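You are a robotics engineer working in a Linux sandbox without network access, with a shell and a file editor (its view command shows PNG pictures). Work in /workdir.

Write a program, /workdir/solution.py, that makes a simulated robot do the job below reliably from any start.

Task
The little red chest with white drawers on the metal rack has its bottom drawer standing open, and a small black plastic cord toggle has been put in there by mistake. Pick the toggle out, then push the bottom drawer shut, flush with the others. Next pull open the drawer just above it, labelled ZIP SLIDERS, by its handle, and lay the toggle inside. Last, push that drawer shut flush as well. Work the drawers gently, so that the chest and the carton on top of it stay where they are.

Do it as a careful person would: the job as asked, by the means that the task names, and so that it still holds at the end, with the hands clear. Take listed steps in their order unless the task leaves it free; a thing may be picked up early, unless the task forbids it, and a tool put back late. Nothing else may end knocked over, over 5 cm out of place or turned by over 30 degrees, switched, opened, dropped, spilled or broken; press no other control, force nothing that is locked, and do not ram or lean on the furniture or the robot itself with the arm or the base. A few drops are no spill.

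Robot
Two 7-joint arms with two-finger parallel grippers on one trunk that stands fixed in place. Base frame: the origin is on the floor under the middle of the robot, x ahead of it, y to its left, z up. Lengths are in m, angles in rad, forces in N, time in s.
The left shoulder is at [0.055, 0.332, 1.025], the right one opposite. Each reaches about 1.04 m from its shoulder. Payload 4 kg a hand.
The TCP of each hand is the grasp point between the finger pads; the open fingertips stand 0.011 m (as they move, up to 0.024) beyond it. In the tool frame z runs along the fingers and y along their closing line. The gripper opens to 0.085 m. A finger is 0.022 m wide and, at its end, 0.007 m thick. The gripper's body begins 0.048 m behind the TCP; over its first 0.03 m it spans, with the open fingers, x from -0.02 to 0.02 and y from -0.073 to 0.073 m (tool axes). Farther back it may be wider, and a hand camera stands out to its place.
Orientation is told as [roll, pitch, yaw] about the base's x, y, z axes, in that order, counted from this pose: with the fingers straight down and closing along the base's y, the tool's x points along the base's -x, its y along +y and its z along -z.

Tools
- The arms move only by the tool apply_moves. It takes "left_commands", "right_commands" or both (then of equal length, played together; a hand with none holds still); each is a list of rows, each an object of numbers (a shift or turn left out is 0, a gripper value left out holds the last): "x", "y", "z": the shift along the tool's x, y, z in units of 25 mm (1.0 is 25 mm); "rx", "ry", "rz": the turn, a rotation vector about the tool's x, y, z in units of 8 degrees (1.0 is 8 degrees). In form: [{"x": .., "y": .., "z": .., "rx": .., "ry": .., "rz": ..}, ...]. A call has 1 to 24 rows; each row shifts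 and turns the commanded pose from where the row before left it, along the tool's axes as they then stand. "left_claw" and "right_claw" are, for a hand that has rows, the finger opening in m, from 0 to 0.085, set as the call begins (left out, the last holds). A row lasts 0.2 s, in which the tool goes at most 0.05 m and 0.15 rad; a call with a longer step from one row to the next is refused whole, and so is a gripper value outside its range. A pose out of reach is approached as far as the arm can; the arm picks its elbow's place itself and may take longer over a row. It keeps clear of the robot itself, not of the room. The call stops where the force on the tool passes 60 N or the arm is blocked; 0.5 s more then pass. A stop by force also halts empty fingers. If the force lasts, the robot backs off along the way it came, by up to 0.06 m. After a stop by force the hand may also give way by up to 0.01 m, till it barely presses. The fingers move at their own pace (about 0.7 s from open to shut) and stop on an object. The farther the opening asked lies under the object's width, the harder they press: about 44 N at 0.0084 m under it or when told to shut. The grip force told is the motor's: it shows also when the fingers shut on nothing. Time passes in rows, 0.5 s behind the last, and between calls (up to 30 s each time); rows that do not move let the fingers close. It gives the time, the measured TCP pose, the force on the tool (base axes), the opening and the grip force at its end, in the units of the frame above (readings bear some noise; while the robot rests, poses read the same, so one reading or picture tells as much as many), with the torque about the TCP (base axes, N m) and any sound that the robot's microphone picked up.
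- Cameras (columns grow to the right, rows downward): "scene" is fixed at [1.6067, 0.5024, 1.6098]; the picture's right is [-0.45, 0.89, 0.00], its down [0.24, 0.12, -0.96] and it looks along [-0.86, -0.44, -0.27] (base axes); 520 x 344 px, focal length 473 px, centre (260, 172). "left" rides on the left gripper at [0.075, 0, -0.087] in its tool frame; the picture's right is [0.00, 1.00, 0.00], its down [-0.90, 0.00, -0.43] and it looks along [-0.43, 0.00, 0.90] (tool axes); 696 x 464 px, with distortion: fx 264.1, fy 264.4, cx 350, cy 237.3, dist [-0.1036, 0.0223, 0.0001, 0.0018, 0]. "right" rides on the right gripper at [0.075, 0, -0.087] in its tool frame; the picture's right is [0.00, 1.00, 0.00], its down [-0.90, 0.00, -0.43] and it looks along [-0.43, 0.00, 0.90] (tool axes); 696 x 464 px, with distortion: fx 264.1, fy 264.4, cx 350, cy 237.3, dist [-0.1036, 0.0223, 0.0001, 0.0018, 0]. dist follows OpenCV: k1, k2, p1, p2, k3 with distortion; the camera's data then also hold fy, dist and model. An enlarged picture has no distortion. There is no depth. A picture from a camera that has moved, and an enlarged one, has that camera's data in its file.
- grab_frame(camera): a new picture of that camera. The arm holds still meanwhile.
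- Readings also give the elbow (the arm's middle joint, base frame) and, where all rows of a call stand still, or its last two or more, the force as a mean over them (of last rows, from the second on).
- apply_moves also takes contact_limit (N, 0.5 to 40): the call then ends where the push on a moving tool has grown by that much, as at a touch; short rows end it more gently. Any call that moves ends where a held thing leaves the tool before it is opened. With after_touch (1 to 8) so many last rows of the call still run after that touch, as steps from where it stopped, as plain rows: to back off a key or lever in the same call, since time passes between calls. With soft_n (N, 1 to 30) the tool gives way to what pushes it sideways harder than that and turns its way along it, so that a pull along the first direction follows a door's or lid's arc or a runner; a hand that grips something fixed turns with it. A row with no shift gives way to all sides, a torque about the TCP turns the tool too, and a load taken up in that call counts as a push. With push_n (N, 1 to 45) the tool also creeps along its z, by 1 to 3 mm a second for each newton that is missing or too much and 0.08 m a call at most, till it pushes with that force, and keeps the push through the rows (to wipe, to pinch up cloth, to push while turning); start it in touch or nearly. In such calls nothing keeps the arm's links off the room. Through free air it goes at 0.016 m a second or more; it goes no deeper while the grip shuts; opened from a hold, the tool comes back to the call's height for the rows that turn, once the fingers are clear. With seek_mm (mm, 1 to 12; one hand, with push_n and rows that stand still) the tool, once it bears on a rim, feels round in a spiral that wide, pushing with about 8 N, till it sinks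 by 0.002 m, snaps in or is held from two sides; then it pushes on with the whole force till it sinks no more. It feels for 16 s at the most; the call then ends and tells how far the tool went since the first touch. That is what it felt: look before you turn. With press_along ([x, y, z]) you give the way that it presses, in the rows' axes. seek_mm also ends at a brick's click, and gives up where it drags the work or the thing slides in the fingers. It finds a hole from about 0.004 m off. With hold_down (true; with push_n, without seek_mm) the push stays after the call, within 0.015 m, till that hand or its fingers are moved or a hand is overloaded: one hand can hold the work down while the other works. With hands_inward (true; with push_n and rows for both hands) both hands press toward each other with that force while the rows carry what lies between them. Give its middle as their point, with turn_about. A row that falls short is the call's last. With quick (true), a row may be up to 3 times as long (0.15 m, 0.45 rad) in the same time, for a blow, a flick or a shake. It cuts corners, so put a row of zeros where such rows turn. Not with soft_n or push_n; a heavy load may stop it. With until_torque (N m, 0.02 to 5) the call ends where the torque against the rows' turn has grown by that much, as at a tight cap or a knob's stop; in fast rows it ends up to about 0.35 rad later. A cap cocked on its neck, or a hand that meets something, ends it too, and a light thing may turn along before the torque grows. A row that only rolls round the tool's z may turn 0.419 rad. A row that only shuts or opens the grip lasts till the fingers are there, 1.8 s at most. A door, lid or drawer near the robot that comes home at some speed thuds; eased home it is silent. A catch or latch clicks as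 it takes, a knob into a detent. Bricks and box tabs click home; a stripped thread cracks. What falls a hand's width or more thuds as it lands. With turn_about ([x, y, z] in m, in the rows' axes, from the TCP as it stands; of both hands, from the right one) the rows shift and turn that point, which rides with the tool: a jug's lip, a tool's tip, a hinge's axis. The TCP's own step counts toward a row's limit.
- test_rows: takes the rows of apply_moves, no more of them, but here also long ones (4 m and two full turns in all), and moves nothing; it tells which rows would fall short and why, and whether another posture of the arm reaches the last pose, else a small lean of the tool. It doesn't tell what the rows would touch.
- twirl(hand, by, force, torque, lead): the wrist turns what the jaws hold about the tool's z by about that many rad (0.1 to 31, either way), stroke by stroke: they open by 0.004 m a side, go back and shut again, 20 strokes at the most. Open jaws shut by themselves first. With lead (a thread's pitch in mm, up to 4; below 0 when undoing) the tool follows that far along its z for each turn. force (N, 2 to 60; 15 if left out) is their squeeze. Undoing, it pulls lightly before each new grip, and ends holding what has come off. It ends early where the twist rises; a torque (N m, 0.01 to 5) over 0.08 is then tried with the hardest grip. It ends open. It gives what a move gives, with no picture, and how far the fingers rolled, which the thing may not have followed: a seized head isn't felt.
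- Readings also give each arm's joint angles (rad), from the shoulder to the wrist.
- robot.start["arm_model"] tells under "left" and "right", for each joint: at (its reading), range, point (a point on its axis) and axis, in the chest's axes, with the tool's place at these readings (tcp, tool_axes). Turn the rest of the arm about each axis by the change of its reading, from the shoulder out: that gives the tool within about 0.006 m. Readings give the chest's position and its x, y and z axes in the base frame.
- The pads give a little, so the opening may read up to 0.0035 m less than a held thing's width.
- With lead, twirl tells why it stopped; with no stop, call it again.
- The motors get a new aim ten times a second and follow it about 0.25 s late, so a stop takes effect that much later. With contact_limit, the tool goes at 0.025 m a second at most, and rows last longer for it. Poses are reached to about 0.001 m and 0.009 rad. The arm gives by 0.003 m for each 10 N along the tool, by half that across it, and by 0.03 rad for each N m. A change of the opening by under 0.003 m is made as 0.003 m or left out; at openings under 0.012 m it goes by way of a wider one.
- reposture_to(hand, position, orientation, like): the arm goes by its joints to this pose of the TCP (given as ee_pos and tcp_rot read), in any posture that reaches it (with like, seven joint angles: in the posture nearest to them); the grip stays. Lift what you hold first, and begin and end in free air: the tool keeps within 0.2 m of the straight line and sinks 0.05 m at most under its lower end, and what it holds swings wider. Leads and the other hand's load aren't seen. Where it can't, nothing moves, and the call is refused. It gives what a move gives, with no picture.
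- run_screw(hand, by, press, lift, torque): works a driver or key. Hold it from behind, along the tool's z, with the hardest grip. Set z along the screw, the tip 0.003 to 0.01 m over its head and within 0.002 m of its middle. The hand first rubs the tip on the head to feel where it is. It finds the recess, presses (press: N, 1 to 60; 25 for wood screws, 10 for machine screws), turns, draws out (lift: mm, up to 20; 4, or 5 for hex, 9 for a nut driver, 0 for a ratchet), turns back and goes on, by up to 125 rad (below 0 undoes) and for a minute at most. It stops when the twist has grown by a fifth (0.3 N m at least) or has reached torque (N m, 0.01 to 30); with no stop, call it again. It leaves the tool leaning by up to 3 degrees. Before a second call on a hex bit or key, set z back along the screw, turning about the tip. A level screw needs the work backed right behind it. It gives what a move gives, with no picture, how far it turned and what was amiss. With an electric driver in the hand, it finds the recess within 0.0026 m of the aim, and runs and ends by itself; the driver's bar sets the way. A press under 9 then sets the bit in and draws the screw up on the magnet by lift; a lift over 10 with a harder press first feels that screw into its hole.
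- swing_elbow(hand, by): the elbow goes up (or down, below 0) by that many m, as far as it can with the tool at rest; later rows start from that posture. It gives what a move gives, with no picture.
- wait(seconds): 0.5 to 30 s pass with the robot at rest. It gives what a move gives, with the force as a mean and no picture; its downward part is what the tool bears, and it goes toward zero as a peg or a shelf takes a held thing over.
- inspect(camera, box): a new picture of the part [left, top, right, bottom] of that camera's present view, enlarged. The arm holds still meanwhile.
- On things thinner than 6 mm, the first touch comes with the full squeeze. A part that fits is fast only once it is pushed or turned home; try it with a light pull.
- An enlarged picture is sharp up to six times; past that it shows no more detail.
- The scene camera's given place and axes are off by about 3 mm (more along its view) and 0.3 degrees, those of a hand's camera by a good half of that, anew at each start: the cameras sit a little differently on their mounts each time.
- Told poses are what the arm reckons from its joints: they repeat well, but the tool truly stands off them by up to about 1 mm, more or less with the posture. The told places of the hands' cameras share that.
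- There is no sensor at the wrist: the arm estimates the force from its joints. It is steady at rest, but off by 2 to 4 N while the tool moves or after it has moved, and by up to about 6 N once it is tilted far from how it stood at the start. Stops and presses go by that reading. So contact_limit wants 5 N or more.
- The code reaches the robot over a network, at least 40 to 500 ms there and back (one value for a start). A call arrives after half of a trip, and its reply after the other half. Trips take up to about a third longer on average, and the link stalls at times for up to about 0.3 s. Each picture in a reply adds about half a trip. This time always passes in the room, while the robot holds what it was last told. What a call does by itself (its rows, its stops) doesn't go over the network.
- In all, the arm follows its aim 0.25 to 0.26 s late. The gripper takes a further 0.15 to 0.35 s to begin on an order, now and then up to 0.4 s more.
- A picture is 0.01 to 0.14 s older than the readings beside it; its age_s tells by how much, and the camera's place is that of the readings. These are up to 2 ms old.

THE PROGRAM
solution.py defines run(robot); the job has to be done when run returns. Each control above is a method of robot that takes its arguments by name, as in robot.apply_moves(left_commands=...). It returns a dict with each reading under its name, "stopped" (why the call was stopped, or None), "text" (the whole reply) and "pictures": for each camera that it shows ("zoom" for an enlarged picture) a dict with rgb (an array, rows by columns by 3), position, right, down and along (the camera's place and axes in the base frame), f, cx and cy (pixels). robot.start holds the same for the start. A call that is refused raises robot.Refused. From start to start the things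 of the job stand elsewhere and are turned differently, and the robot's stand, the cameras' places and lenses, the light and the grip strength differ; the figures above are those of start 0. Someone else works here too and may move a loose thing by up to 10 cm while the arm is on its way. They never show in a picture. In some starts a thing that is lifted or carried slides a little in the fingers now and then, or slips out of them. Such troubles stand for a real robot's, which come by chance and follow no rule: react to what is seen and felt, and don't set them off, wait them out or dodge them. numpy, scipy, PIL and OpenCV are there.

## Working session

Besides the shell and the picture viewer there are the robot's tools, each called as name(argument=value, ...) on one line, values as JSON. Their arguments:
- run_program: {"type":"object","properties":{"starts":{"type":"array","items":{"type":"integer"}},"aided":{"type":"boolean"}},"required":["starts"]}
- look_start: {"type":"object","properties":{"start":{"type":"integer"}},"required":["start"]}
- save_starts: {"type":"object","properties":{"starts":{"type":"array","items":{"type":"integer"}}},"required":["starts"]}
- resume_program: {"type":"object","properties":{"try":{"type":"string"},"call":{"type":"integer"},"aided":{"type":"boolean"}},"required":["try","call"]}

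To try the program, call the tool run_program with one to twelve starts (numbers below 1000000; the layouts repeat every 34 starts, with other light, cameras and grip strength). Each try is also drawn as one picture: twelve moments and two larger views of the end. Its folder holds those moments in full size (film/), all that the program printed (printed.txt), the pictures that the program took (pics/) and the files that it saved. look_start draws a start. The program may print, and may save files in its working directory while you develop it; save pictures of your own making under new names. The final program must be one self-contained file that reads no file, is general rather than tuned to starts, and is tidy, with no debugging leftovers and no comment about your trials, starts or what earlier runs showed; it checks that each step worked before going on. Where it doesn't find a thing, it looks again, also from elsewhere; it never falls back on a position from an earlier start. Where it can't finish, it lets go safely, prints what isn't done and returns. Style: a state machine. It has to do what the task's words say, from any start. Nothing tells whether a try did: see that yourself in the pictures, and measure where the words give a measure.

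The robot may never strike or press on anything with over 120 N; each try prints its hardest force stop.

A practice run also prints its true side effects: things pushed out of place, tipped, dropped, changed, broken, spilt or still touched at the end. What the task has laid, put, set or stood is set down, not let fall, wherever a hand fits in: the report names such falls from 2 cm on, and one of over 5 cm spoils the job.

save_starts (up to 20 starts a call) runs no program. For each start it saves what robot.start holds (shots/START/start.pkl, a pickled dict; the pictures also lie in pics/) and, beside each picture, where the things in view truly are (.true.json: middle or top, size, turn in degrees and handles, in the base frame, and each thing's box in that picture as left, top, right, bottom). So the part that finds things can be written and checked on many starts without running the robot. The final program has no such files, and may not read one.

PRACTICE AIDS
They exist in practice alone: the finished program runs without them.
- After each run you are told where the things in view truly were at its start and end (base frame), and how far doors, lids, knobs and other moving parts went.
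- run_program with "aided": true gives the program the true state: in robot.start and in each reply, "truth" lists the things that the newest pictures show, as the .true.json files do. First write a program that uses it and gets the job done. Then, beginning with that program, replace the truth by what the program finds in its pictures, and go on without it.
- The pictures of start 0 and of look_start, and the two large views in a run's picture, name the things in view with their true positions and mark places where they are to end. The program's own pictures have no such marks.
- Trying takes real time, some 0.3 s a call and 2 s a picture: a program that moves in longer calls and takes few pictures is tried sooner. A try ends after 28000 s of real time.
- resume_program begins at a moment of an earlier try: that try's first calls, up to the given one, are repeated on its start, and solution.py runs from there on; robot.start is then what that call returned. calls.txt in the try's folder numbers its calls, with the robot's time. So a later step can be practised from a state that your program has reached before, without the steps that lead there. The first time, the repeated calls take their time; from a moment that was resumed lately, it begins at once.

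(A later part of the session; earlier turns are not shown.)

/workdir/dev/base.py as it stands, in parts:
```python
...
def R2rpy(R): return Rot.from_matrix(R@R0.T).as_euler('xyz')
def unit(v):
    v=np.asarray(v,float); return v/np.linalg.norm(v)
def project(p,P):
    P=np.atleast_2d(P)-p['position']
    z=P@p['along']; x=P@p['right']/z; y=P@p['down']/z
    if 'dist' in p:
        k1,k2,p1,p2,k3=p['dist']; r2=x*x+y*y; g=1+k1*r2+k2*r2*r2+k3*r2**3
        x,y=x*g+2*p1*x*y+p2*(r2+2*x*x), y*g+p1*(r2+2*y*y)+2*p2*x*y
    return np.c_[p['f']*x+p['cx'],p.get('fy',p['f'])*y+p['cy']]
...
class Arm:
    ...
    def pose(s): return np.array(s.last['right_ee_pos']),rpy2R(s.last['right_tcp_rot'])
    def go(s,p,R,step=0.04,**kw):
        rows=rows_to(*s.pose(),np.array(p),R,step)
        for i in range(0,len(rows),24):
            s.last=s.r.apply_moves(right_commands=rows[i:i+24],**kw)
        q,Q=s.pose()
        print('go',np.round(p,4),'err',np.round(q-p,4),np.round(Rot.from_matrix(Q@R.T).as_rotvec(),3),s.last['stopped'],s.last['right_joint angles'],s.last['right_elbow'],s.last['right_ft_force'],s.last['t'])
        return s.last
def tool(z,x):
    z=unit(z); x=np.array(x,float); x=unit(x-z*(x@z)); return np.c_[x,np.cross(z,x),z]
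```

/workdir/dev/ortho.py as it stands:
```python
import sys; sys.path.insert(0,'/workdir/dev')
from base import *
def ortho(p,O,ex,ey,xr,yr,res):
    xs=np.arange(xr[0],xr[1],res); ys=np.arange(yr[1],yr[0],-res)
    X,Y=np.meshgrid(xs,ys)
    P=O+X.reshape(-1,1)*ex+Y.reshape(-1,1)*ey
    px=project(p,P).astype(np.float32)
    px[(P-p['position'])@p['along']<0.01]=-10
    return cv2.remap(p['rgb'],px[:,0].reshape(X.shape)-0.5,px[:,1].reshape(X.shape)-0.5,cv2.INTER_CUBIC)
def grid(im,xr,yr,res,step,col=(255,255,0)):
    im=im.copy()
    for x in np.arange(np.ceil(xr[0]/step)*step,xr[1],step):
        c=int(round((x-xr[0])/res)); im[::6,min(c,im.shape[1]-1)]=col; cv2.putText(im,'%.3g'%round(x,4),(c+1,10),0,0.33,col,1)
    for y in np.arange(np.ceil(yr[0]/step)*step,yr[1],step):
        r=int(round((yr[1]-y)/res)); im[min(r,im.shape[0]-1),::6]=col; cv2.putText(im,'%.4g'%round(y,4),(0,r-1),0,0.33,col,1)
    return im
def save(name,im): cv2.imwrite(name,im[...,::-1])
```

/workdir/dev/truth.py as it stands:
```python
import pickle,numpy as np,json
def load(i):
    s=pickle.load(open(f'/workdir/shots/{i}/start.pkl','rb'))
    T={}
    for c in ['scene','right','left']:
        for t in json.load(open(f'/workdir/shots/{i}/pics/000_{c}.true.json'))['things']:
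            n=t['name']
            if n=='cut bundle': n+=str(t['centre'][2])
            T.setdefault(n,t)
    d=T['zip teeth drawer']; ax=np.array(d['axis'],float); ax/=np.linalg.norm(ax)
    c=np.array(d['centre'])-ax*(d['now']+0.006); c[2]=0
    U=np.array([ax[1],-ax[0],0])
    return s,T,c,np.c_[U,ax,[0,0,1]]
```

View /tmp/a.png

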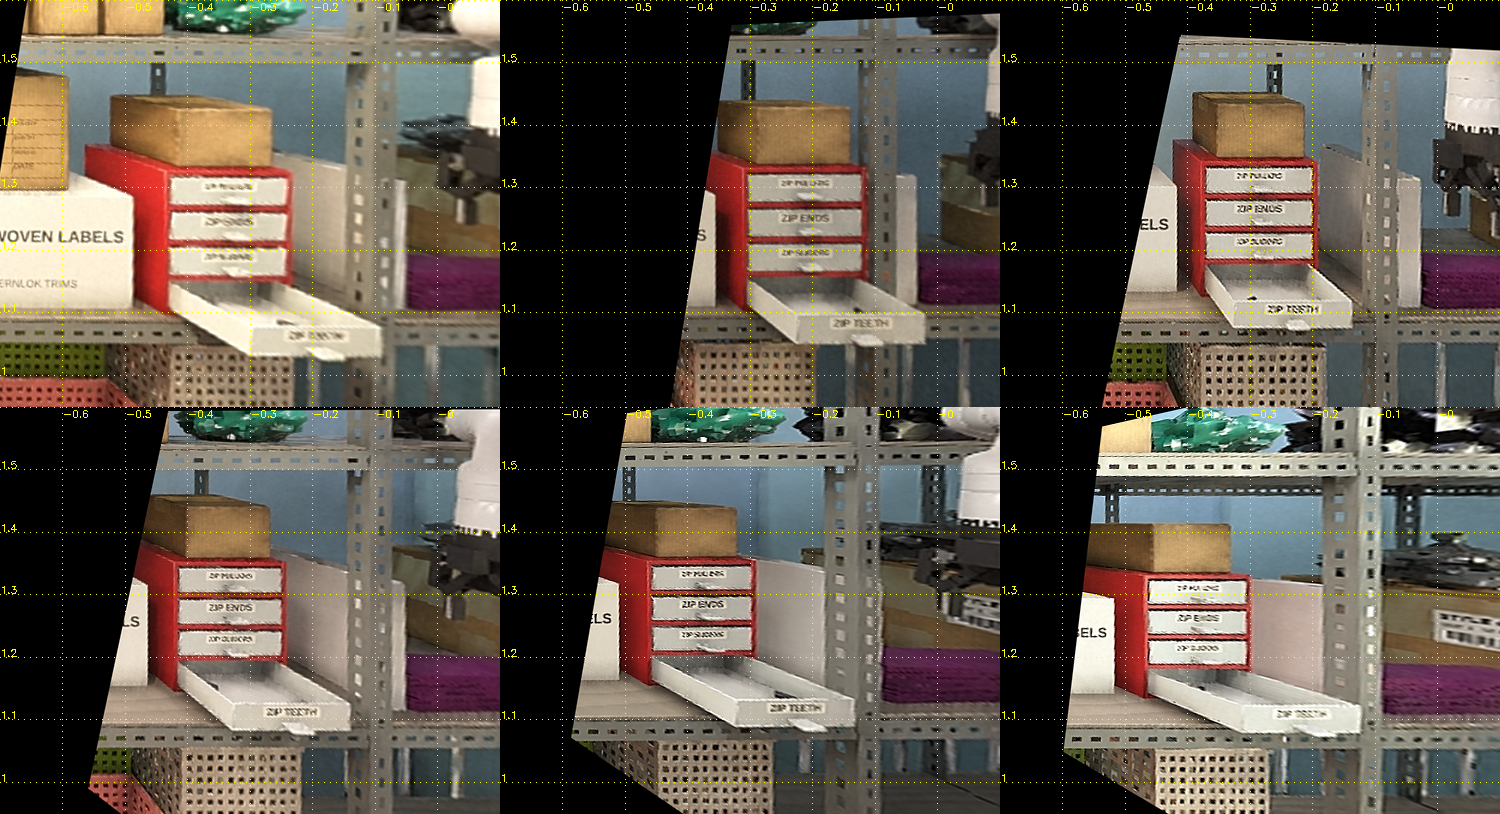

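```bash
cd /workdir; cat > dev/kin.py <<'EOF'
class Kin:
    def __init__(s,start,hand='right'):
        m=start['arm_model'][hand]
        C=np.array(start['chest axes']).T; o=np.array(start['chest position'])
        s.q0=np.array(m['at']); s.lo,s.hi=np.array(m['range']).T
        s.pt=np.array(m['point'])@C.T+o; ax=np.array(m['axis'])@C.T; s.ax=ax/np.linalg.norm(ax,axis=1)[:,None]
        s.tcp=C@np.array(m['tcp'])+o
        u,_,vt=np.linalg.svd(C@np.array(m['tool_axes']).T); s.R=u@vt
        s.K=np.array([[[0,-a[2],a[1]],[a[2],0,-a[0]],[-a[1],a[0],0]] for a in s.ax]); s.K2=s.K@s.K
    def fk(s,q):
        d=np.asarray(q)-s.q0
        Rs=np.eye(3)+np.sin(d)[:,None,None]*s.K+(1-np.cos(d))[:,None,None]*s.K2
        R=np.eye(3);t=np.zeros(3);P=np.empty((7,3));A=np.empty((7,3))
        for i in range(7):
            P[i]=R@s.pt[i]+t;A[i]=R@s.ax[i]
            R=R@Rs[i]; t=P[i]-R@s.pt[i]
        return R@s.tcp+t,R@s.R,P,A
    def ik(s,p,R,q,n=60,pull=0.0,qref=None):
        q=np.array(q,float)
        for k in range(n):
            t,Q,P,A=s.fk(q)
            e=np.r_[p-t,0.3*cv2.Rodrigues(R@Q.T)[0].ravel()]
            if e@e<1e-8 and (pull==0 or k>n//2): return q
            J=np.r_[np.cross(A,t-P).T,0.3*A.T]
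            Ji=J.T@np.linalg.inv(J@J.T+1e-4*np.eye(6))
            dq=Ji@e
            if pull and k<n//2: dq+=(np.eye(7)-Ji@J)@(pull*(qref-q))
            q=np.clip(q+dq*min(1,0.4/np.abs(dq).max()),s.lo,s.hi)
        return None
EOF
cat > /tmp/t.py <<'EOF'
import sys; sys.path.insert(0,'/workdir/dev')
from ortho import *; from truth import *
exec(open('/workdir/dev/kin.py').read())
np.set_printoptions(precision=3,suppress=True,linewidth=200)
s,T,c,A=load(0); K=Kin(s)
for i in [1,14,17]:
    s2=load(i)[0]; t,R,P,_=K.fk(s2['right_joint angles']); print(t-s2['right_ee_pos'],R2rpy(R),P[3]-s2['right_elbow'])
print(K.fk(np.zeros(7)))
rng=np.random.default_rng(0)
for pos,tilt in [([0,0.34,1.25],70),([0,0.26,1.22],50),([0,0.10,1.16],90),([0,0.14,1.12],20)]:
    t=np.radians(tilt); R=tool([0,-np.sin(t),-np.cos(t)],[0,-np.cos(t),np.sin(t)])
    print(pos,tilt)
    for k in range(8):
        q=K.ik(c+pos,R,np.array([0,0,0,1.3,0,1.5,0])+rng.normal(size=7)*0.6)
        if q is not None: print(q,K.fk(q)[2][3])
# table corners
def ray(p,px):
    Km=np.array([[p['f'],0,p['cx']],[0,p.get('fy',p['f']),p['cy']],[0,0,1]])
    x,y=cv2.undistortPoints(np.array([[px]],float),Km,p.get('dist',np.zeros(5)))[0,0]
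    return unit(p['right']*x+p['down']*y+p['along'])
def tri(obs):
    M=np.zeros((3,3));b=np.zeros(3)
    for p,px in obs:
        d=ray(p,px);N=np.eye(3)-np.outer(d,d);M+=N;b+=N@p['position']
    return np.linalg.solve(M,b)
L=s['pictures']['left'];Rr=s['pictures']['right']
k=tri([(L,(252,143)),(Rr,(558,168))]);print('corner',k)
for px in [(657,151),(290,410),(350,360),(470,365)]:
    d=ray(L,px);print(L['position']+d*(k[2]-L['position'][2])/d[2])
EOF
python3 /tmp/t.py
```

```text
[ 0.  0. -0.] [-0.     0.001 -0.002] [ 0.    -0.    -0.001]
[0. 0. 0.] [-0.001 -0.    -0.001] [ 0.     0.001 -0.001]
[0.001 0.001 0.   ] [-0.    -0.001  0.003] [0. 0. 0.]
(array([ 0.06 , -0.328,  2.069]), array([[-1.   ,  0.001, -0.   ],
       [-0.001, -1.   , -0.   ],
       [-0.   , -0.   ,  1.   ]]), array([[ 0.06 , -0.33 ,  0.896],
       [ 0.06 , -0.335,  1.025],
       [ 0.06 , -0.342,  1.235],
       [ 0.06 , -0.335,  1.445],
       [ 0.06 , -0.329,  1.654],
       [ 0.06 , -0.329,  1.76 ],
       [ 0.06 , -0.328,  1.927]]), array([[ 0.   ,  0.   ,  1.   ],
       [-0.   ,  1.   ,  0.   ],
       [-0.   ,  0.   , -1.   ],
       [-0.   ,  1.   , -0.   ],
       [-0.   ,  0.   , -1.   ],
       [-0.001,  1.   ,  0.   ],
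       [ 0.   ,  0.   , -1.   ]]))
[0, 0.34, 1.25] 70
[0, 0.26, 1.22] 50
[0, 0.1, 1.16] 90
[ 0.462  0.84   0.206  1.22   1.285  1.789 -2.056] [ 0.344 -0.194  1.304]
[ 0.859  1.083  1.185  1.242  0.632  1.34  -1.739] [ 0.311 -0.052  1.217]
[-2.292 -1.392 -1.388  1.189  0.012  1.214 -1.32 ] [ 0.326 -0.011  1.093]
[ 0.586  0.865  0.46   1.227  1.144  1.668 -2.01 ] [ 0.332 -0.157  1.296]
[ 0.595  0.868  0.48   1.228  1.132  1.658 -2.006] [ 0.331 -0.154  1.294]
[-2.294 -1.228 -1.693  1.189  0.357  1.247 -1.551] [ 0.314 -0.023  1.16 ]
[-2.336 -1.1   -1.958  1.192 -2.52  -1.325  1.421] [ 0.311 -0.048  1.21 ]
[ 0.209  0.865 -0.309  1.206  1.575  2.042 -2.095] [ 0.373 -0.269  1.299]
[0, 0.14, 1.12] 20
[ 0.467  0.726  1.048  0.842 -0.296  1.721 -1.238] [ 0.317 -0.21   1.336]
[-2.702 -0.794 -1.919  0.794 -0.452  1.761 -1.14 ] [ 0.329 -0.187  1.315]
[ 0.204  0.619  0.301  0.825  0.177  1.702 -1.504] [ 0.302 -0.285  1.366]
[-2.675 -0.989 -1.333  0.792 -0.938  1.939 -0.94 ] [ 0.372 -0.161  1.251]
[-0.232  0.738 -0.893  0.795  0.91   1.903 -1.851] [ 0.33  -0.401  1.339]
[ 0.153  0.616  0.176  0.822  0.25   1.71  -1.544] [ 0.302 -0.298  1.368]
[ 0.199  0.619  0.288  0.824  0.185  1.703 -1.508] [ 0.302 -0.287  1.366]
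[-2.669 -0.953 -1.433  0.792 -0.85   1.9   -0.97 ] [ 0.364 -0.162  1.263]
corner [0.343 0.166 0.748]
[0.343 0.913 0.748]
[1.109 0.149 0.748]
[0.875 0.334 0.748]
[0.905 0.659 0.748]
```

```bash
cd /workdir; cat > dev/ex1.py <<'EOF'
def look(a,K,p,R,qs=None):
    rng=np.random.default_rng(0); best=None
    q0=np.array(a.last['right_joint angles'])
    for k in range(40):
        q=K.ik(p,R,np.array([0.3,0.6,0.3,1.2,0.3,1.7,-1.5])+rng.normal(size=7)*0.5)
        if q is None: continue
        e=K.fk(q)[2][3]
        cost=np.abs(q-q0).sum()*0.05+max(0,-0.25-e[1])*20+np.maximum(0,0.2-np.minimum(q-K.lo,K.hi-q)).sum()*5+(q[1]<0)*3
        if best is None or cost<best[0]: best=(cost,q)
    q=best[1]
    a.last=a.r.reposture_to(hand='right',position=list(map(float,p)),orientation=list(map(float,R2rpy(R))),like=list(map(float,q)))
    print('rep',np.round(q,2),a.last['right_joint angles'],a.last['stopped'],a.last['t'])
def ori(tilt,yaw,up=1):
    t=np.radians(tilt); Z=Rot.from_euler('z',yaw,degrees=True).as_matrix()
    return Z@tool([0,-np.sin(t),-np.cos(t)],up*np.array([0,-np.cos(t),np.sin(t)]))
def run(robot):
    T={t['name']:t for t in robot.start['truth']}
    d=T['zip teeth drawer']; c=np.array(d['centre'])-[0,0.126,0]; c[2]=0; S=[]
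    def keep(r,name):
        S.append((name,r)); return r
    a=Arm(robot);K=Kin(robot.start)
    p,R=a.pose()
    r=a.go(p+[0.02,0.15,0],R)
    first=True
    for name,pos,tilt,yaw in [('a',[-0.10,0.30,1.25],70,35),('b',[-0.03,0.22,1.24],45,20),('top',[0,0.19,1.20],25,0),('c',[-0.06,0.20,1.17],85,35),('box',[0.10,0.2,1.33],70,40)]:
        if first: look(a,K,c+pos,ori(tilt,yaw)); print(a.last['text'])
        else:
            if name=='c': a.go(c+[-0.06,0.25,1.22],ori(60,20))
            if name=='box': a.go(c+[-0.06,0.25,1.25],ori(70,35))
            a.go(c+pos,ori(tilt,yaw))
        first=False
        pic=keep(robot.grab_frame(camera='right'),name)['pictures']['right']
        for nm,P,h in [('h',c+[0,0.099,1.159],45),('t',np.array([0.582,-0.387,1.099]),40)]:
            px=project(pic,P)[0]
            if 60<px[0]<630 and 50<px[1]<410:
                keep(robot.inspect(camera='right',box=[int(px[0]-1.5*h),int(px[1]-h),int(px[0]+1.5*h),int(px[1]+h)]),name+nm)
        px=project(robot.start['pictures']['scene'],a.pose()[0]-0.08*a.pose()[1][:,2])[0]
        keep(robot.inspect(camera='scene',box=[int(px[0]-60),int(px[1]-40),int(px[0]+60),int(px[1]+40)]),name+'s')
    pickle.dump(S,open('ex.pkl','wb'))
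EOF
cat dev/base.py dev/kin.py dev/ex1.py > solution.py
```

```text
(no output)
```

run_program(starts=[0], aided=true)

```text
start 0: the program ran to its end; ended at 44 s after 27 calls; force stops 0; side effects: none; picture: runs/004_start0/film.png
truly, at the start (base frame, m): cord toggle middle [0.582, -0.387, 1.099], turned -134.0 degrees; zip teeth drawer middle [0.613, -0.404, 1.102], slid to 0.12 (shut 0.0, open 0.128); zip sliders drawer middle [0.613, -0.524, 1.16], slid to 0.0 (shut 0.0, open 0.128); pattern block middle [0.31, -0.595, 1.19], turned -180.0 degrees; cut bundle middle [0.13, -0.505, 1.125], turned -95.0 degrees; cut bundle middle [0.13, -0.505, 1.095], turned -90.0 degrees; zip pullers drawer middle [0.613, -0.524, 1.276], slid to 0.0 (shut 0.0, open 0.128); zip ends drawer middle [0.613, -0.524, 1.218], slid to 0.0 (shut 0.0, open 0.128); sealed carton middle [0.603, -0.53, 1.37], turned -180.0 degrees; little chest middle [0.613, -0.53, 1.2], turned -180.0 degrees; bag of cords middle [0.511, -0.558, 1.61], turned -180.0 degrees
truly, at the end (base frame, m): zip teeth drawer middle [0.613, -0.404, 1.102], slid to 0.12 (shut 0.0, open 0.128); zip sliders drawer middle [0.613, -0.524, 1.16], slid to 0.0 (shut 0.0, open 0.128); zip pullers drawer middle [0.613, -0.524, 1.276], slid to 0.0 (shut 0.0, open 0.128); sealed carton middle [0.603, -0.53, 1.37], turned -180.0 degrees; zip ends drawer middle [0.613, -0.524, 1.218], slid to 0.0 (shut 0.0, open 0.128); little chest middle [0.613, -0.53, 1.2], turned -180.0 degrees; label box middle [0.903, -0.615, 1.175], turned -180.0 degrees; sealed carton middle [0.943, -0.635, 1.37], turned -180.0 degrees; bag of cords middle [0.511, -0.558, 1.61], turned -180.0 degrees; sealed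 carton middle [0.75, -0.605, 1.635], turned -180.0 degrees; sealed carton middle [0.86, -0.605, 1.635], turned -180.0 degrees
truly, parts that move: zip teeth drawer slides from 0 (shut) to 128 (open) mm: 120 at the start, 120 to 120 on the way, 120 at the end; zip sliders drawer slides from 0 (shut) to 128 (open) mm: 0 at the start, 0 to 0 on the way, 0 at the end; zip pullers drawer slides from 0 (shut) to 128 (open) mm: 0 at the start, 0 to 0 on the way, 0 at the end; zip ends drawer slides from 0 (shut) to 128 (open) mm: 0 at the start, 0 to 0 on the way, 0 at the end
go [ 0.3339 -0.186   1.2707] err [ 0.0005 -0.0003 -0.0008] [-0.004  0.    -0.002] None [1.4, 0.066, 1.042, 1.091, -0.059, 2.019, 2.754] [0.074, -0.2979, 1.4441] [-0.6, 0.0, 0.7] 1.6
rep [ 1.5   0.43  0.97  1.48  0.88  1.44 -1.68] [1.501, 0.422, 0.963, 1.48, 0.887, 1.438, -1.684] None 15.6
t: 15.6
left_ee_pos: [0.3731, 0.3356, 1.1295]
left_tcp_rot: [0.002, 0.0, -0.002]
left_ft_force: [0.5, -0.1, 0.1]
left_wrist_torque: [-0.06, 0.06, -0.11]
left_grip_width: 0.0851
left_grasp_force: 0.1
left_joint angles: [-1.166, 0.538, -1.859, 1.569, 0.52, 1.719, 2.489]
left_elbow: [0.13, 0.529, 1.3889]
right_ee_pos: [0.5127, -0.2303, 1.2501]
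right_tcp_rot: [0.002, 1.22, 2.185]
right_ft_force: [-0.5, -0.5, -2.0]
right_wrist_torque: [-0.25, -0.19, 0.2]
right_grip_width: 0.0851
right_grasp_force: 0.1
right_joint angles: [1.501, 0.422, 0.963, 1.48, 0.887, 1.438, -1.684]
right_elbow: [0.0799, -0.154, 1.4071]
chest position: [-0.0001, 0.0002, 1.0247]
chest axes: [[1.0, 0.0, 0.0], [0.0, 1.0, 0.0], [0.0, 0.0, 1.0]]
go [ 0.583 -0.31   1.24 ] err [-0.0005  0.0001  0.0007] [-0.002 -0.001  0.003] None [0.867, 0.539, 0.867, 0.923, 0.358, 1.635, -1.276] [0.2089, -0.167, 1.383] [-1.5, 0.3, -1.9] 21.2
go [ 0.613 -0.34   1.2  ] err [-0.0011 -0.0003 -0.0014] [-0.002 -0.009 -0.005] None [0.339, 0.745, 0.618, 0.38, 0.033, 2.049, -1.433] [0.334, -0.2399, 1.331] [-1.3, 0.7, -1.1] 26.3
go [ 0.553 -0.28   1.22 ] err [0.0019 0.0008 0.0026] [0.005 0.007 0.002] None [1.066, 0.531, 0.78, 1.189, 0.677, 1.571, -1.58] [0.1709, -0.1441, 1.386] [-1.2, 1.1, -0.8] 31.7
go [ 0.553 -0.33   1.17 ] err [ 0.    -0.001 -0.001] [-0.007  0.001 -0.004] None [1.325, 0.565, 0.956, 1.909, 1.241, 1.115, -2.208] [0.1239, -0.1089, 1.377] [-1.6, 1.3, -0.3] 34.4
go [ 0.553 -0.28   1.25 ] err [-0.0002 -0.0003  0.0005] [0.01  0.006 0.002] None [1.316, 0.375, 0.873, 1.497, 0.948, 1.342, -1.667] [0.1071, -0.178, 1.4139] [-0.4, 0.3, -1.8] 39.1
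go [ 0.713 -0.33   1.33 ] err [-0.0008  0.0011  0.0007] [-0.005 -0.003 -0.003] None [0.803, 0.56, 0.764, 0.941, 0.719, 1.182, -1.197] [0.223, -0.171, 1.3791] [0.6, 1.2, 1.5] 41.9
```

```bash
cd /workdir; cat > dev/mont.py <<'EOF'
import sys,pickle,numpy as np,cv2
def pics(f):
    return {n:list(r['pictures'].values())[0] for n,r in pickle.load(open(f,'rb'))}
def mont(ims,cols,size=(696,464),out='/tmp/a.png'):
    L=[]
    for n,im in ims:
        im=cv2.resize(im,size,interpolation=cv2.INTER_AREA if im.shape[1]>size[0] else cv2.INTER_CUBIC).copy(); cv2.putText(im,str(n),(5,16),0,0.55,(0,255,255),2); L.append(im)
    while len(L)%cols: L.append(L[0]*0)
    cv2.imwrite(out,np.vstack([np.hstack(L[i:i+cols]) for i in range(0,len(L),cols)])[...,::-1])
EOF
python3 -c "
import sys; sys.path.insert(0,'dev')
from mont import *
P=pics('runs/004_start0/ex.pkl'); print({k:v['rgb'].shape for k,v in P.items()})
mont([(n,P[n]['rgb']) for n in ['a','b','top','box']],2)
mont([(n,P[n]['rgb']) for n in ['ch','bh','topt','cs','tops','bs']],3,(520,346),out='/tmp/b.png')
"
```

```text
{'a': (464, 696, 3), 'ah': (460, 696, 3), 'at': (460, 696, 3), 'as': (344, 520, 3), 'b': (464, 696, 3), 'bh': (460, 696, 3), 'bt': (460, 696, 3), 'bs': (344, 520, 3), 'top': (464, 696, 3), 'toph': (460, 696, 3), 'topt': (460, 696, 3), 'tops': (344, 520, 3), 'c': (464, 696, 3), 'ch': (460, 696, 3), 'ct': (460, 696, 3), 'cs': (344, 520, 3), 'box': (464, 696, 3), 'boxh': (460, 696, 3), 'boxs': (344, 520, 3)}
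```

View /tmp/a.png

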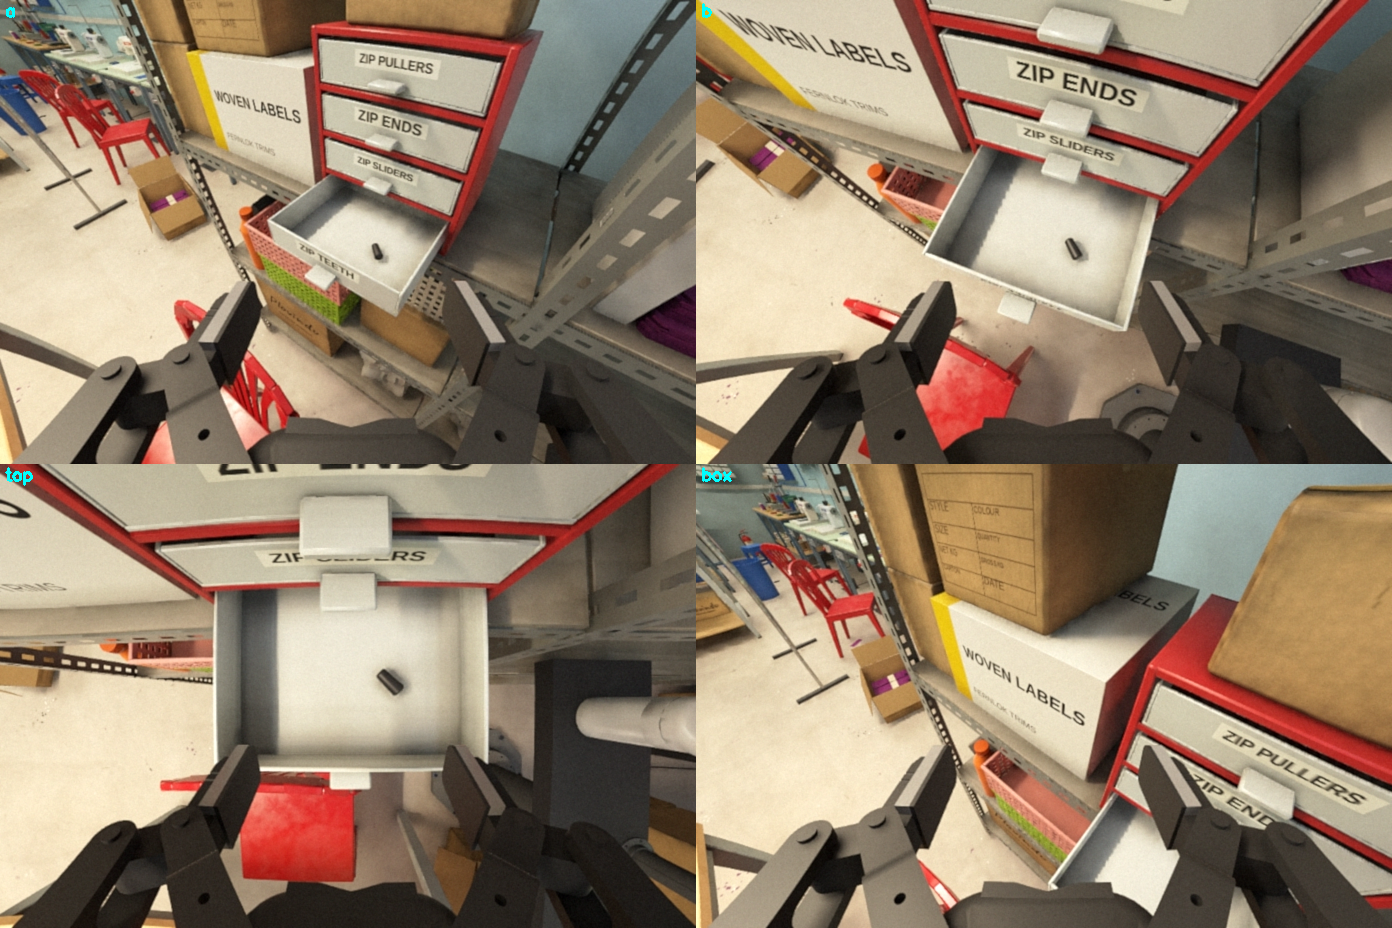

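View /tmp/b.png

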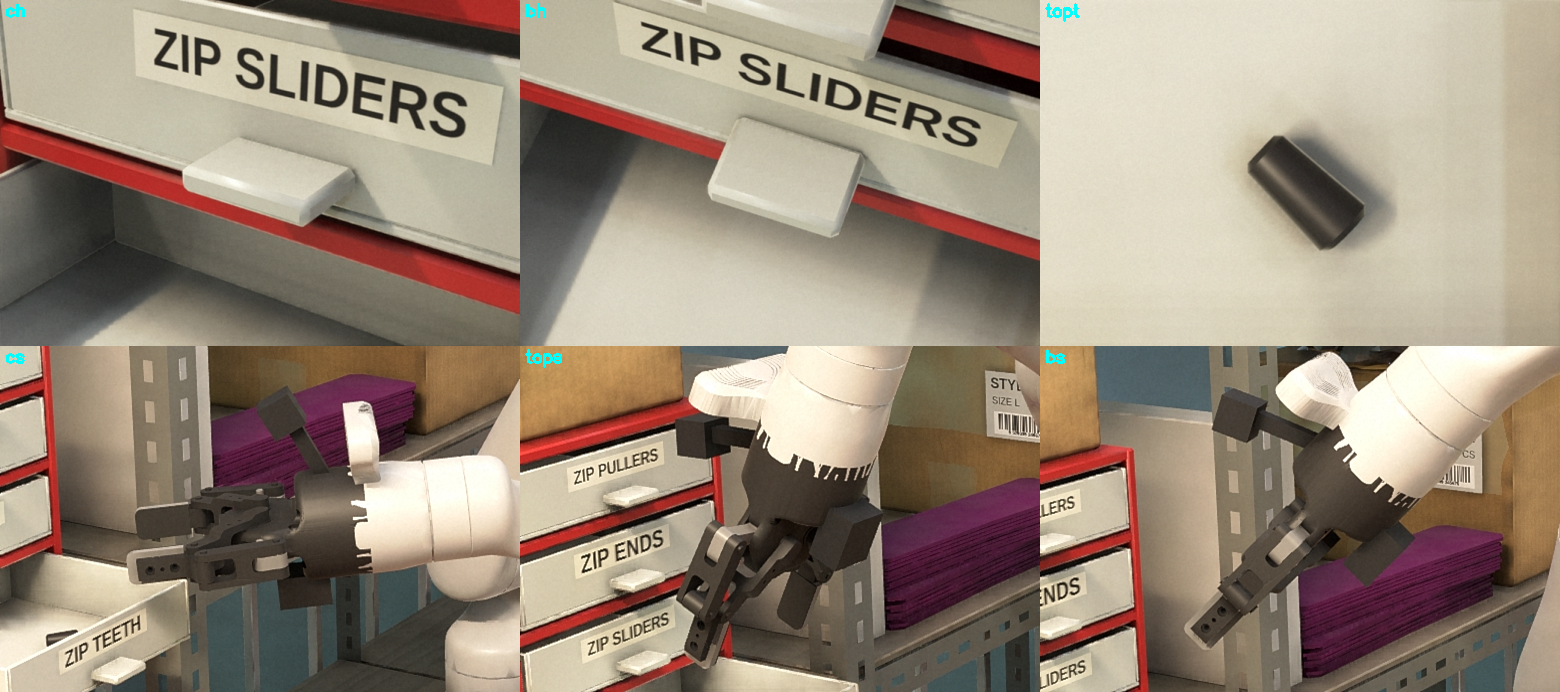

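```bash
cd /workdir; python3 -c "
import sys; sys.path.insert(0,'dev')
from truth import *
np.set_printoptions(precision=3,suppress=True,linewidth=200)
for i in range(34):
    s,T,c,A=load(i)
    if 'label box' in T: print(i,A.T@(np.array(T['label box']['centre'])-c),T['label box']['size'],T['label box']['yaw'])
S=pickle.load(open('runs/004_start0/ex.pkl','rb'))
for t in dict(S)['box']['truth']: print({k:v for k,v in t.items() if k!='box'}) if 'drawer' not in t['name'] else 0
"
python3 -c "
import sys; sys.path.insert(0,'dev')
from ortho import *; from mont import *
P=pics('runs/004_start0/ex.pkl'); c=np.array([0.613,-0.53,0]); ex,ey,ez=np.eye(3)
ims=[]
xr=(-0.13,0.13);yr=(1.07,1.33);r=0.0004
for n in ['a','c']:
    ims.append(grid(ortho(P[n],c+ey*0.085,-ex,ez,xr,yr,r),xr,yr,r,0.02))
save('/tmp/a.png',np.hstack(ims))
ims=[]
xr=(-0.3,0.2);yr=(-0.2,0.02);r=0.0007
for n in ['a','b','top','box']:
    ims.append(grid(ortho(P[n],c+ez*1.08,-ex,-ey,xr,yr,r),xr,yr,r,0.04))
save('/tmp/b.png',np.vstack([np.hstack(ims[:2]),np.hstack(ims[2:])]))
"
```

```text
17 [ 0.29  -0.085  1.175] [0.3, 0.3, 0.19] 135.0
{'name': 'cord toggle', 'centre': [0.582, -0.387, 1.099], 'size': [0.012, 0.022, 0.012], 'yaw': -134.0, 'tilt': 0, 'foot_top_z': [1.093, 1.105]}
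{'name': 'sealed carton', 'centre': [0.603, -0.53, 1.37], 'size': [0.16, 0.14, 0.1], 'yaw': -180.0, 'tilt': 0, 'foot_top_z': [1.32, 1.42]}
{'name': 'little chest', 'centre': [0.613, -0.53, 1.2], 'size': [0.208, 0.17, 0.24], 'yaw': -180.0, 'tilt': 0, 'foot_top_z': [1.08, 1.32]}
{'name': 'label box', 'centre': [0.903, -0.615, 1.175], 'size': [0.3, 0.3, 0.19], 'yaw': -180.0, 'tilt': 0, 'foot_top_z': [1.08, 1.27]}
{'name': 'sealed carton', 'centre': [0.943, -0.635, 1.37], 'size': [0.2, 0.3, 0.2], 'yaw': -180.0, 'tilt': 0, 'foot_top_z': [1.27, 1.47]}
{'name': 'bag of cords', 'centre': [0.511, -0.558, 1.61], 'size': [0.187, 0.193, 0.139], 'yaw': -180.0, 'tilt': 0, 'foot_top_z': [1.54, 1.679]}
{'name': 'sealed carton', 'centre': [0.75, -0.605, 1.635], 'size': [0.1, 0.28, 0.19], 'yaw': -180.0, 'tilt': 0, 'foot_top_z': [1.54, 1.73]}
{'name': 'sealed carton', 'centre': [0.86, -0.605, 1.635], 'size': [0.1, 0.28, 0.19], 'yaw': -180.0, 'tilt': 0, 'foot_top_z': [1.54, 1.73]}
```

View /tmp/a.png

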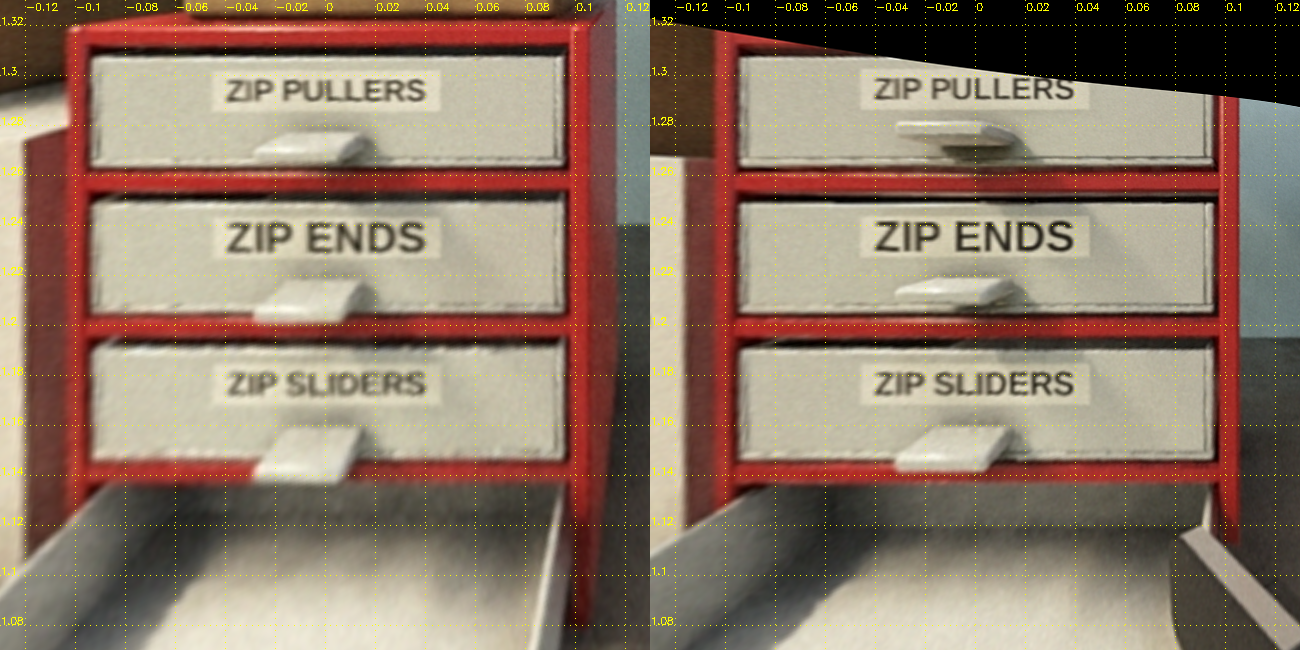

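View /tmp/b.png

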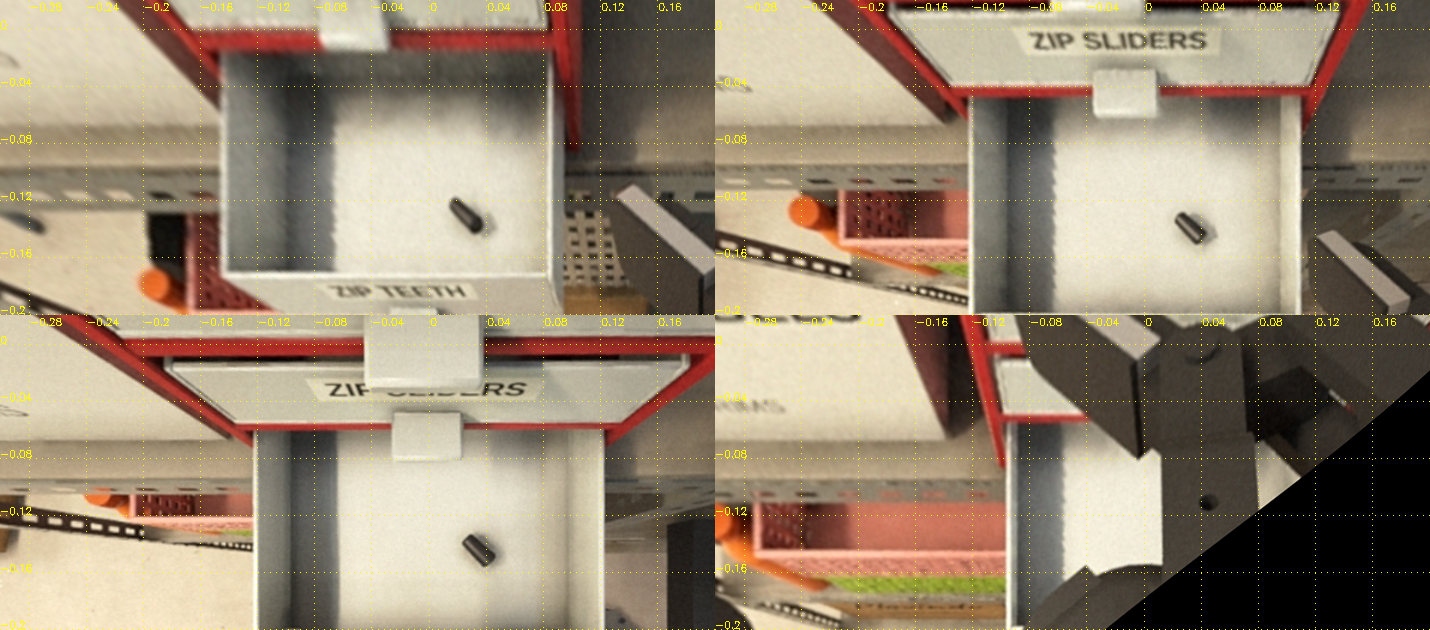

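```bash
cd /workdir; sed -n '1,/^def run/p' dev/ex1.py | head -n -1 > dev/exlib.py; cat > dev/ex2.py <<'EOF'
def run(robot):
    T={t['name']:t for t in robot.start['truth']}
    d=T['zip teeth drawer']; c=np.array(d['centre'])-[0,0.126,0]; c[2]=0; S=[]
    def keep(r,name):
        S.append((name,r)); return r
    a=Arm(robot);K=Kin(robot.start); sc=robot.start['pictures']['scene']
    p,R=a.pose()
    r=a.go(p+[0.05,0.2,0],R)
    P=np.array([0.6,-0.1,1.25]); view=unit(P+[0,0,0.07]-sc['position'])
    z=unit(np.array([0,0,-1.])-view*(view@[0,0,-1.]))
    for name,x,w in [('side',np.cross(z,view),0.03),('front',-view,0.03),('front0',-view,0.0),('back',-np.cross(z,view),0.03)]:
        R=tool(z,x)
        if name=='side': look(a,K,P,R)
        a.go(P,R,right_claw=w); a.last=robot.wait(seconds=1)
        px=project(sc,P-0.07*z)[0]
        keep(robot.inspect(camera='scene',box=[int(px[0]-105),int(px[1]-70),int(px[0]+105),int(px[1]+70)]),name)
    look(a,K,c+[-0.08,0.33,1.2],ori(65,20))
    a.go(c+[-0.045,0.25,1.125],ori(65,20),right_claw=0.0)
    pic=keep(robot.grab_frame(camera='right'),'pre')
    v=0.25
    while v>0.098:
        v-=0.012 if v>0.125 else 0.002
        a.go(c+[-0.045,v,1.125],ori(65,20),step=0.004)
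        r=robot.wait(seconds=0.5); print('   ',round(v,4),np.round(np.array(r['right_ee_pos'])-c,4),r['right_ft_force'],[l for l in a.last['text'].split('\n') if 'sound' in l or 'hear' in l])
        if v<0.125:
            r=robot.grab_frame(camera='scene'); print('      ',[(t['name'][:10],t['centre'],t.get('now')) for t in r['truth'] if t['name'] in('little chest','zip teeth drawer')])
    a.go(c+[-0.045,0.25,1.2],ori(65,20))
    keep(robot.grab_frame(camera='right'),'post')
    pickle.dump(S,open('ex.pkl','wb'))
EOF
cat dev/base.py dev/kin.py dev/exlib.py dev/ex2.py > solution.py
```

```text
(no output)
```

run_program(starts=[9], aided=true)

```text
start 9: the program crashed; ended at 2 s after 1 calls; force stops 0; side effects: none; picture: runs/005_start9/film.png
truly, at the start (base frame, m): cord toggle middle [0.565, -0.392, 1.099], turned 78.0 degrees; zip teeth drawer middle [0.593, -0.404, 1.102], slid to 0.12 (shut 0.0, open 0.128); zip sliders drawer middle [0.593, -0.524, 1.16], slid to 0.0 (shut 0.0, open 0.128); pattern block middle [0.31, -0.595, 1.19], turned -180.0 degrees; cut bundle middle [0.13, -0.505, 1.125], turned -95.0 degrees; cut bundle middle [0.13, -0.505, 1.095], turned -90.0 degrees; zip pullers drawer middle [0.593, -0.524, 1.276], slid to 0.0 (shut 0.0, open 0.128); zip ends drawer middle [0.593, -0.524, 1.218], slid to 0.0 (shut 0.0, open 0.128); sealed carton middle [0.583, -0.53, 1.37], turned -180.0 degrees; little chest middle [0.593, -0.53, 1.2], turned -180.0 degrees; bag of cords middle [0.51, -0.558, 1.61], turned -180.0 degrees
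truly, at the end (base frame, m): cord toggle middle [0.565, -0.392, 1.099], turned 78.0 degrees; zip teeth drawer middle [0.593, -0.404, 1.102], slid to 0.12 (shut 0.0, open 0.128); zip sliders drawer middle [0.593, -0.524, 1.16], slid to 0.0 (shut 0.0, open 0.128); cut bundle middle [0.13, -0.505, 1.125], turned -95.0 degrees; pattern block middle [0.31, -0.595, 1.19], turned -180.0 degrees; cut bundle middle [0.13, -0.505, 1.095], turned -90.0 degrees; zip pullers drawer middle [0.593, -0.524, 1.276], slid to 0.0 (shut 0.0, open 0.128); zip ends drawer middle [0.593, -0.524, 1.218], slid to 0.0 (shut 0.0, open 0.128); sealed carton middle [0.583, -0.53, 1.37], turned -180.0 degrees; little chest middle [0.593, -0.53, 1.2], turned -180.0 degrees
truly, parts that move: zip teeth drawer slides from 0 (shut) to 128 (open) mm: 120 at the start, 120 to 120 on the way, 120 at the end; zip sliders drawer slides from 0 (shut) to 128 (open) mm: 0 at the start, 0 to 0 on the way, 0 at the end; zip pullers drawer slides from 0 (shut) to 128 (open) mm: 0 at the start, 0 to 0 on the way, 0 at the end; zip ends drawer slides from 0 (shut) to 128 (open) mm: 0 at the start, 0 to 0 on the way, 0 at the end
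go [ 0.3529 -0.1466  1.2705] err [-0.0197 -0.0783 -0.0016] [ 0.004 -0.021  0.007] None [-1.574, -0.274, -1.353, 1.108, -0.311, 2.051, -3.06] [0.0499, -0.21, 1.4279] [0.5, -1.8, 0.9] 1.7
Traceback (most recent call last):
  File "solution.py", line 91, in run
    if name=='side': look(a,K,P,R)
                     ~~~~^^^^^^^^^
  File "solution.py", line 73, in look
    q=best[1]
      ~~~~^^^
TypeError: 'NoneType' object is not subscriptable
```

```bash
cd /workdir; sed -i 's/P=np.array(\[0.6,-0.1,1.25\])/P=np.array([0.55,-0.12,1.12])/; s/r=a.go(p+\[0.05,0.2,0\],R)/r=a.go(p+[0.0,0.12,0],Rot.from_euler("z",-0.3*np.sign(a.last["right_joint angles"][6])*-1).as_matrix()@R)/' dev/ex2.py; cat dev/base.py dev/kin.py dev/exlib.py dev/ex2.py > solution.py
```

```text
(no output)
```

run_program(starts=[9], aided=true)

```text
start 9: the program ran to its end; ended at 102 s after 72 calls; force stops 0; side effects: none; picture: runs/006_start9/film.png
truly, at the start (base frame, m): cord toggle middle [0.565, -0.392, 1.099], turned 78.0 degrees; zip teeth drawer middle [0.593, -0.404, 1.102], slid to 0.12 (shut 0.0, open 0.128); zip sliders drawer middle [0.593, -0.524, 1.16], slid to 0.0 (shut 0.0, open 0.128); pattern block middle [0.31, -0.595, 1.19], turned -180.0 degrees; cut bundle middle [0.13, -0.505, 1.125], turned -95.0 degrees; cut bundle middle [0.13, -0.505, 1.095], turned -90.0 degrees; zip pullers drawer middle [0.593, -0.524, 1.276], slid to 0.0 (shut 0.0, open 0.128); zip ends drawer middle [0.593, -0.524, 1.218], slid to 0.0 (shut 0.0, open 0.128); sealed carton middle [0.583, -0.53, 1.37], turned -180.0 degrees; little chest middle [0.593, -0.53, 1.2], turned -180.0 degrees; bag of cords middle [0.51, -0.558, 1.61], turned -180.0 degrees
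truly, at the end (base frame, m): zip teeth drawer middle [0.594, -0.535, 1.102], slid to 0.0 (shut 0.0, open 0.128); zip sliders drawer middle [0.594, -0.535, 1.16], slid to 0.0 (shut 0.0, open 0.128); red chest top [0.594, -0.537, 1.151], turned -179.0 degrees; zip ends drawer middle [0.594, -0.535, 1.218], slid to 0.0 (shut 0.0, open 0.128); zip pullers drawer middle [0.594, -0.535, 1.276], slid to 0.0 (shut 0.0, open 0.128); little chest middle [0.595, -0.541, 1.2], turned -179.0 degrees; sealed carton middle [0.585, -0.539, 1.37], turned -179.0 degrees; pattern block middle [0.31, -0.595, 1.19], turned -180.0 degrees
truly, parts that move: zip teeth drawer slides from 0 (shut) to 128 (open) mm: 120 at the start, -0 to 120 on the way, 0 at the end; zip sliders drawer slides from 0 (shut) to 128 (open) mm: 0 at the start, 0 to 0 on the way, 0 at the end; zip pullers drawer slides from 0 (shut) to 128 (open) mm: 0 at the start, 0 to 0 on the way, 0 at the end; zip ends drawer slides from 0 (shut) to 128 (open) mm: 0 at the start, 0 to 0 on the way, 0 at the end
0.42   1.125] err [-0.0002  0.0009 -0.0002] [ 0.     0.    -0.004] None [1.264, 0.855, 1.573, 1.744, 0.209, 0.819, -1.299] [0.1689, -0.0269, 1.2959] [2.5, 3.4, -0.1] 81.8
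    0.11 [-0.0452  0.1109  1.1248] [2.4, 3.4, -0.1] []
       [('zip teeth ', [0.593, -0.524, 1.102], -0.0), ('little che', [0.593, -0.53, 1.2], None)]
go [ 0.548 -0.422  1.125] err [ 0.0002  0.0018 -0.0001] [-0.001 -0.001 -0.   ] None [1.262, 0.855, 1.573, 1.747, 0.211, 0.81, -1.299] [0.1689, -0.0269, 1.2959] [0.9, 3.9, 0.8] 84.5
    0.108 [-0.0448  0.1098  1.1249] [1.0, 4.0, 0.7] []
       [('zip teeth ', [0.593, -0.525, 1.102], -0.0), ('little che', [0.593, -0.531, 1.2], None)]
go [ 0.548 -0.424  1.125] err [ 0.0003 -0.0002 -0.0003] [-0.001 -0.001  0.   ] None [1.258, 0.852, 1.574, 1.754, 0.213, 0.799, -1.295] [0.1699, -0.0279, 1.2971] [3.6, 3.4, 0.7] 87.2
    0.106 [-0.0447  0.1058  1.1247] [3.5, 3.4, 0.6] []
       [('zip teeth ', [0.594, -0.529, 1.102], -0.0), ('little che', [0.594, -0.535, 1.2], None)]
go [ 0.548 -0.426  1.125] err [-0.0002 -0.0009  0.0002] [-0.001 -0.001 -0.   ] None [1.255, 0.848, 1.574, 1.756, 0.215, 0.794, -1.293] [0.171, -0.0291, 1.298] [2.6, 4.4, 1.9] 89.9
    0.104 [-0.0452  0.1031  1.1251] [2.7, 4.1, 1.6] []
       [('zip teeth ', [0.594, -0.531, 1.102], -0.0), ('little che', [0.594, -0.537, 1.2], None)]
go [ 0.548 -0.428  1.125] err [-0.0006  0.0001  0.0002] [0.003 0.001 0.003] None [1.255, 0.841, 1.576, 1.759, 0.216, 0.791, -1.29] [0.1701, -0.0309, 1.3] [3.7, 3.5, 0.5] 92.7
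    0.102 [-0.0456  0.1021  1.1252] [3.6, 3.4, 0.4] []
       [('zip teeth ', [0.594, -0.532, 1.102], -0.0), ('little che', [0.594, -0.538, 1.2], None)]
go [ 0.548 -0.43   1.125] err [ 0.0006 -0.0011  0.0003] [0.005 0.002 0.002] None [1.248, 0.841, 1.574, 1.759, 0.216, 0.785, -1.286] [0.172, -0.0329, 1.3012] [2.1, 4.0, -0.3] 95.5
    0.1 [-0.0444  0.0989  1.1253] [2.0, 4.1, -0.5] []
       [('zip teeth ', [0.594, -0.535, 1.102], -0.0), ('little che', [0.595, -0.541, 1.2], None)]
go [ 0.548 -0.432  1.125] err [0.0007 0.001  0.    ] [-0.005 -0.003 -0.002] None [1.248, 0.852, 1.576, 1.761, 0.216, 0.782, -1.295] [0.1729, -0.029, 1.2969] [3.5, 5.0, -1.4] 98.3
    0.098 [-0.0443  0.0989  1.125 ] [3.4, 4.8, -1.3] []
       [('zip teeth ', [0.594, -0.535, 1.102], -0.0), ('little che', [0.595, -0.541, 1.2], None)]
go [ 0.548 -0.28   1.2  ] err [-0.001  -0.0031 -0.0011] [ 0.004 -0.    -0.005] None [1.358, 0.873, 1.566, 1.34, 0.178, 1.299, -1.272] [0.1409, -0.0139, 1.291] [0.6, -1.1, -1.5] 101.7
```

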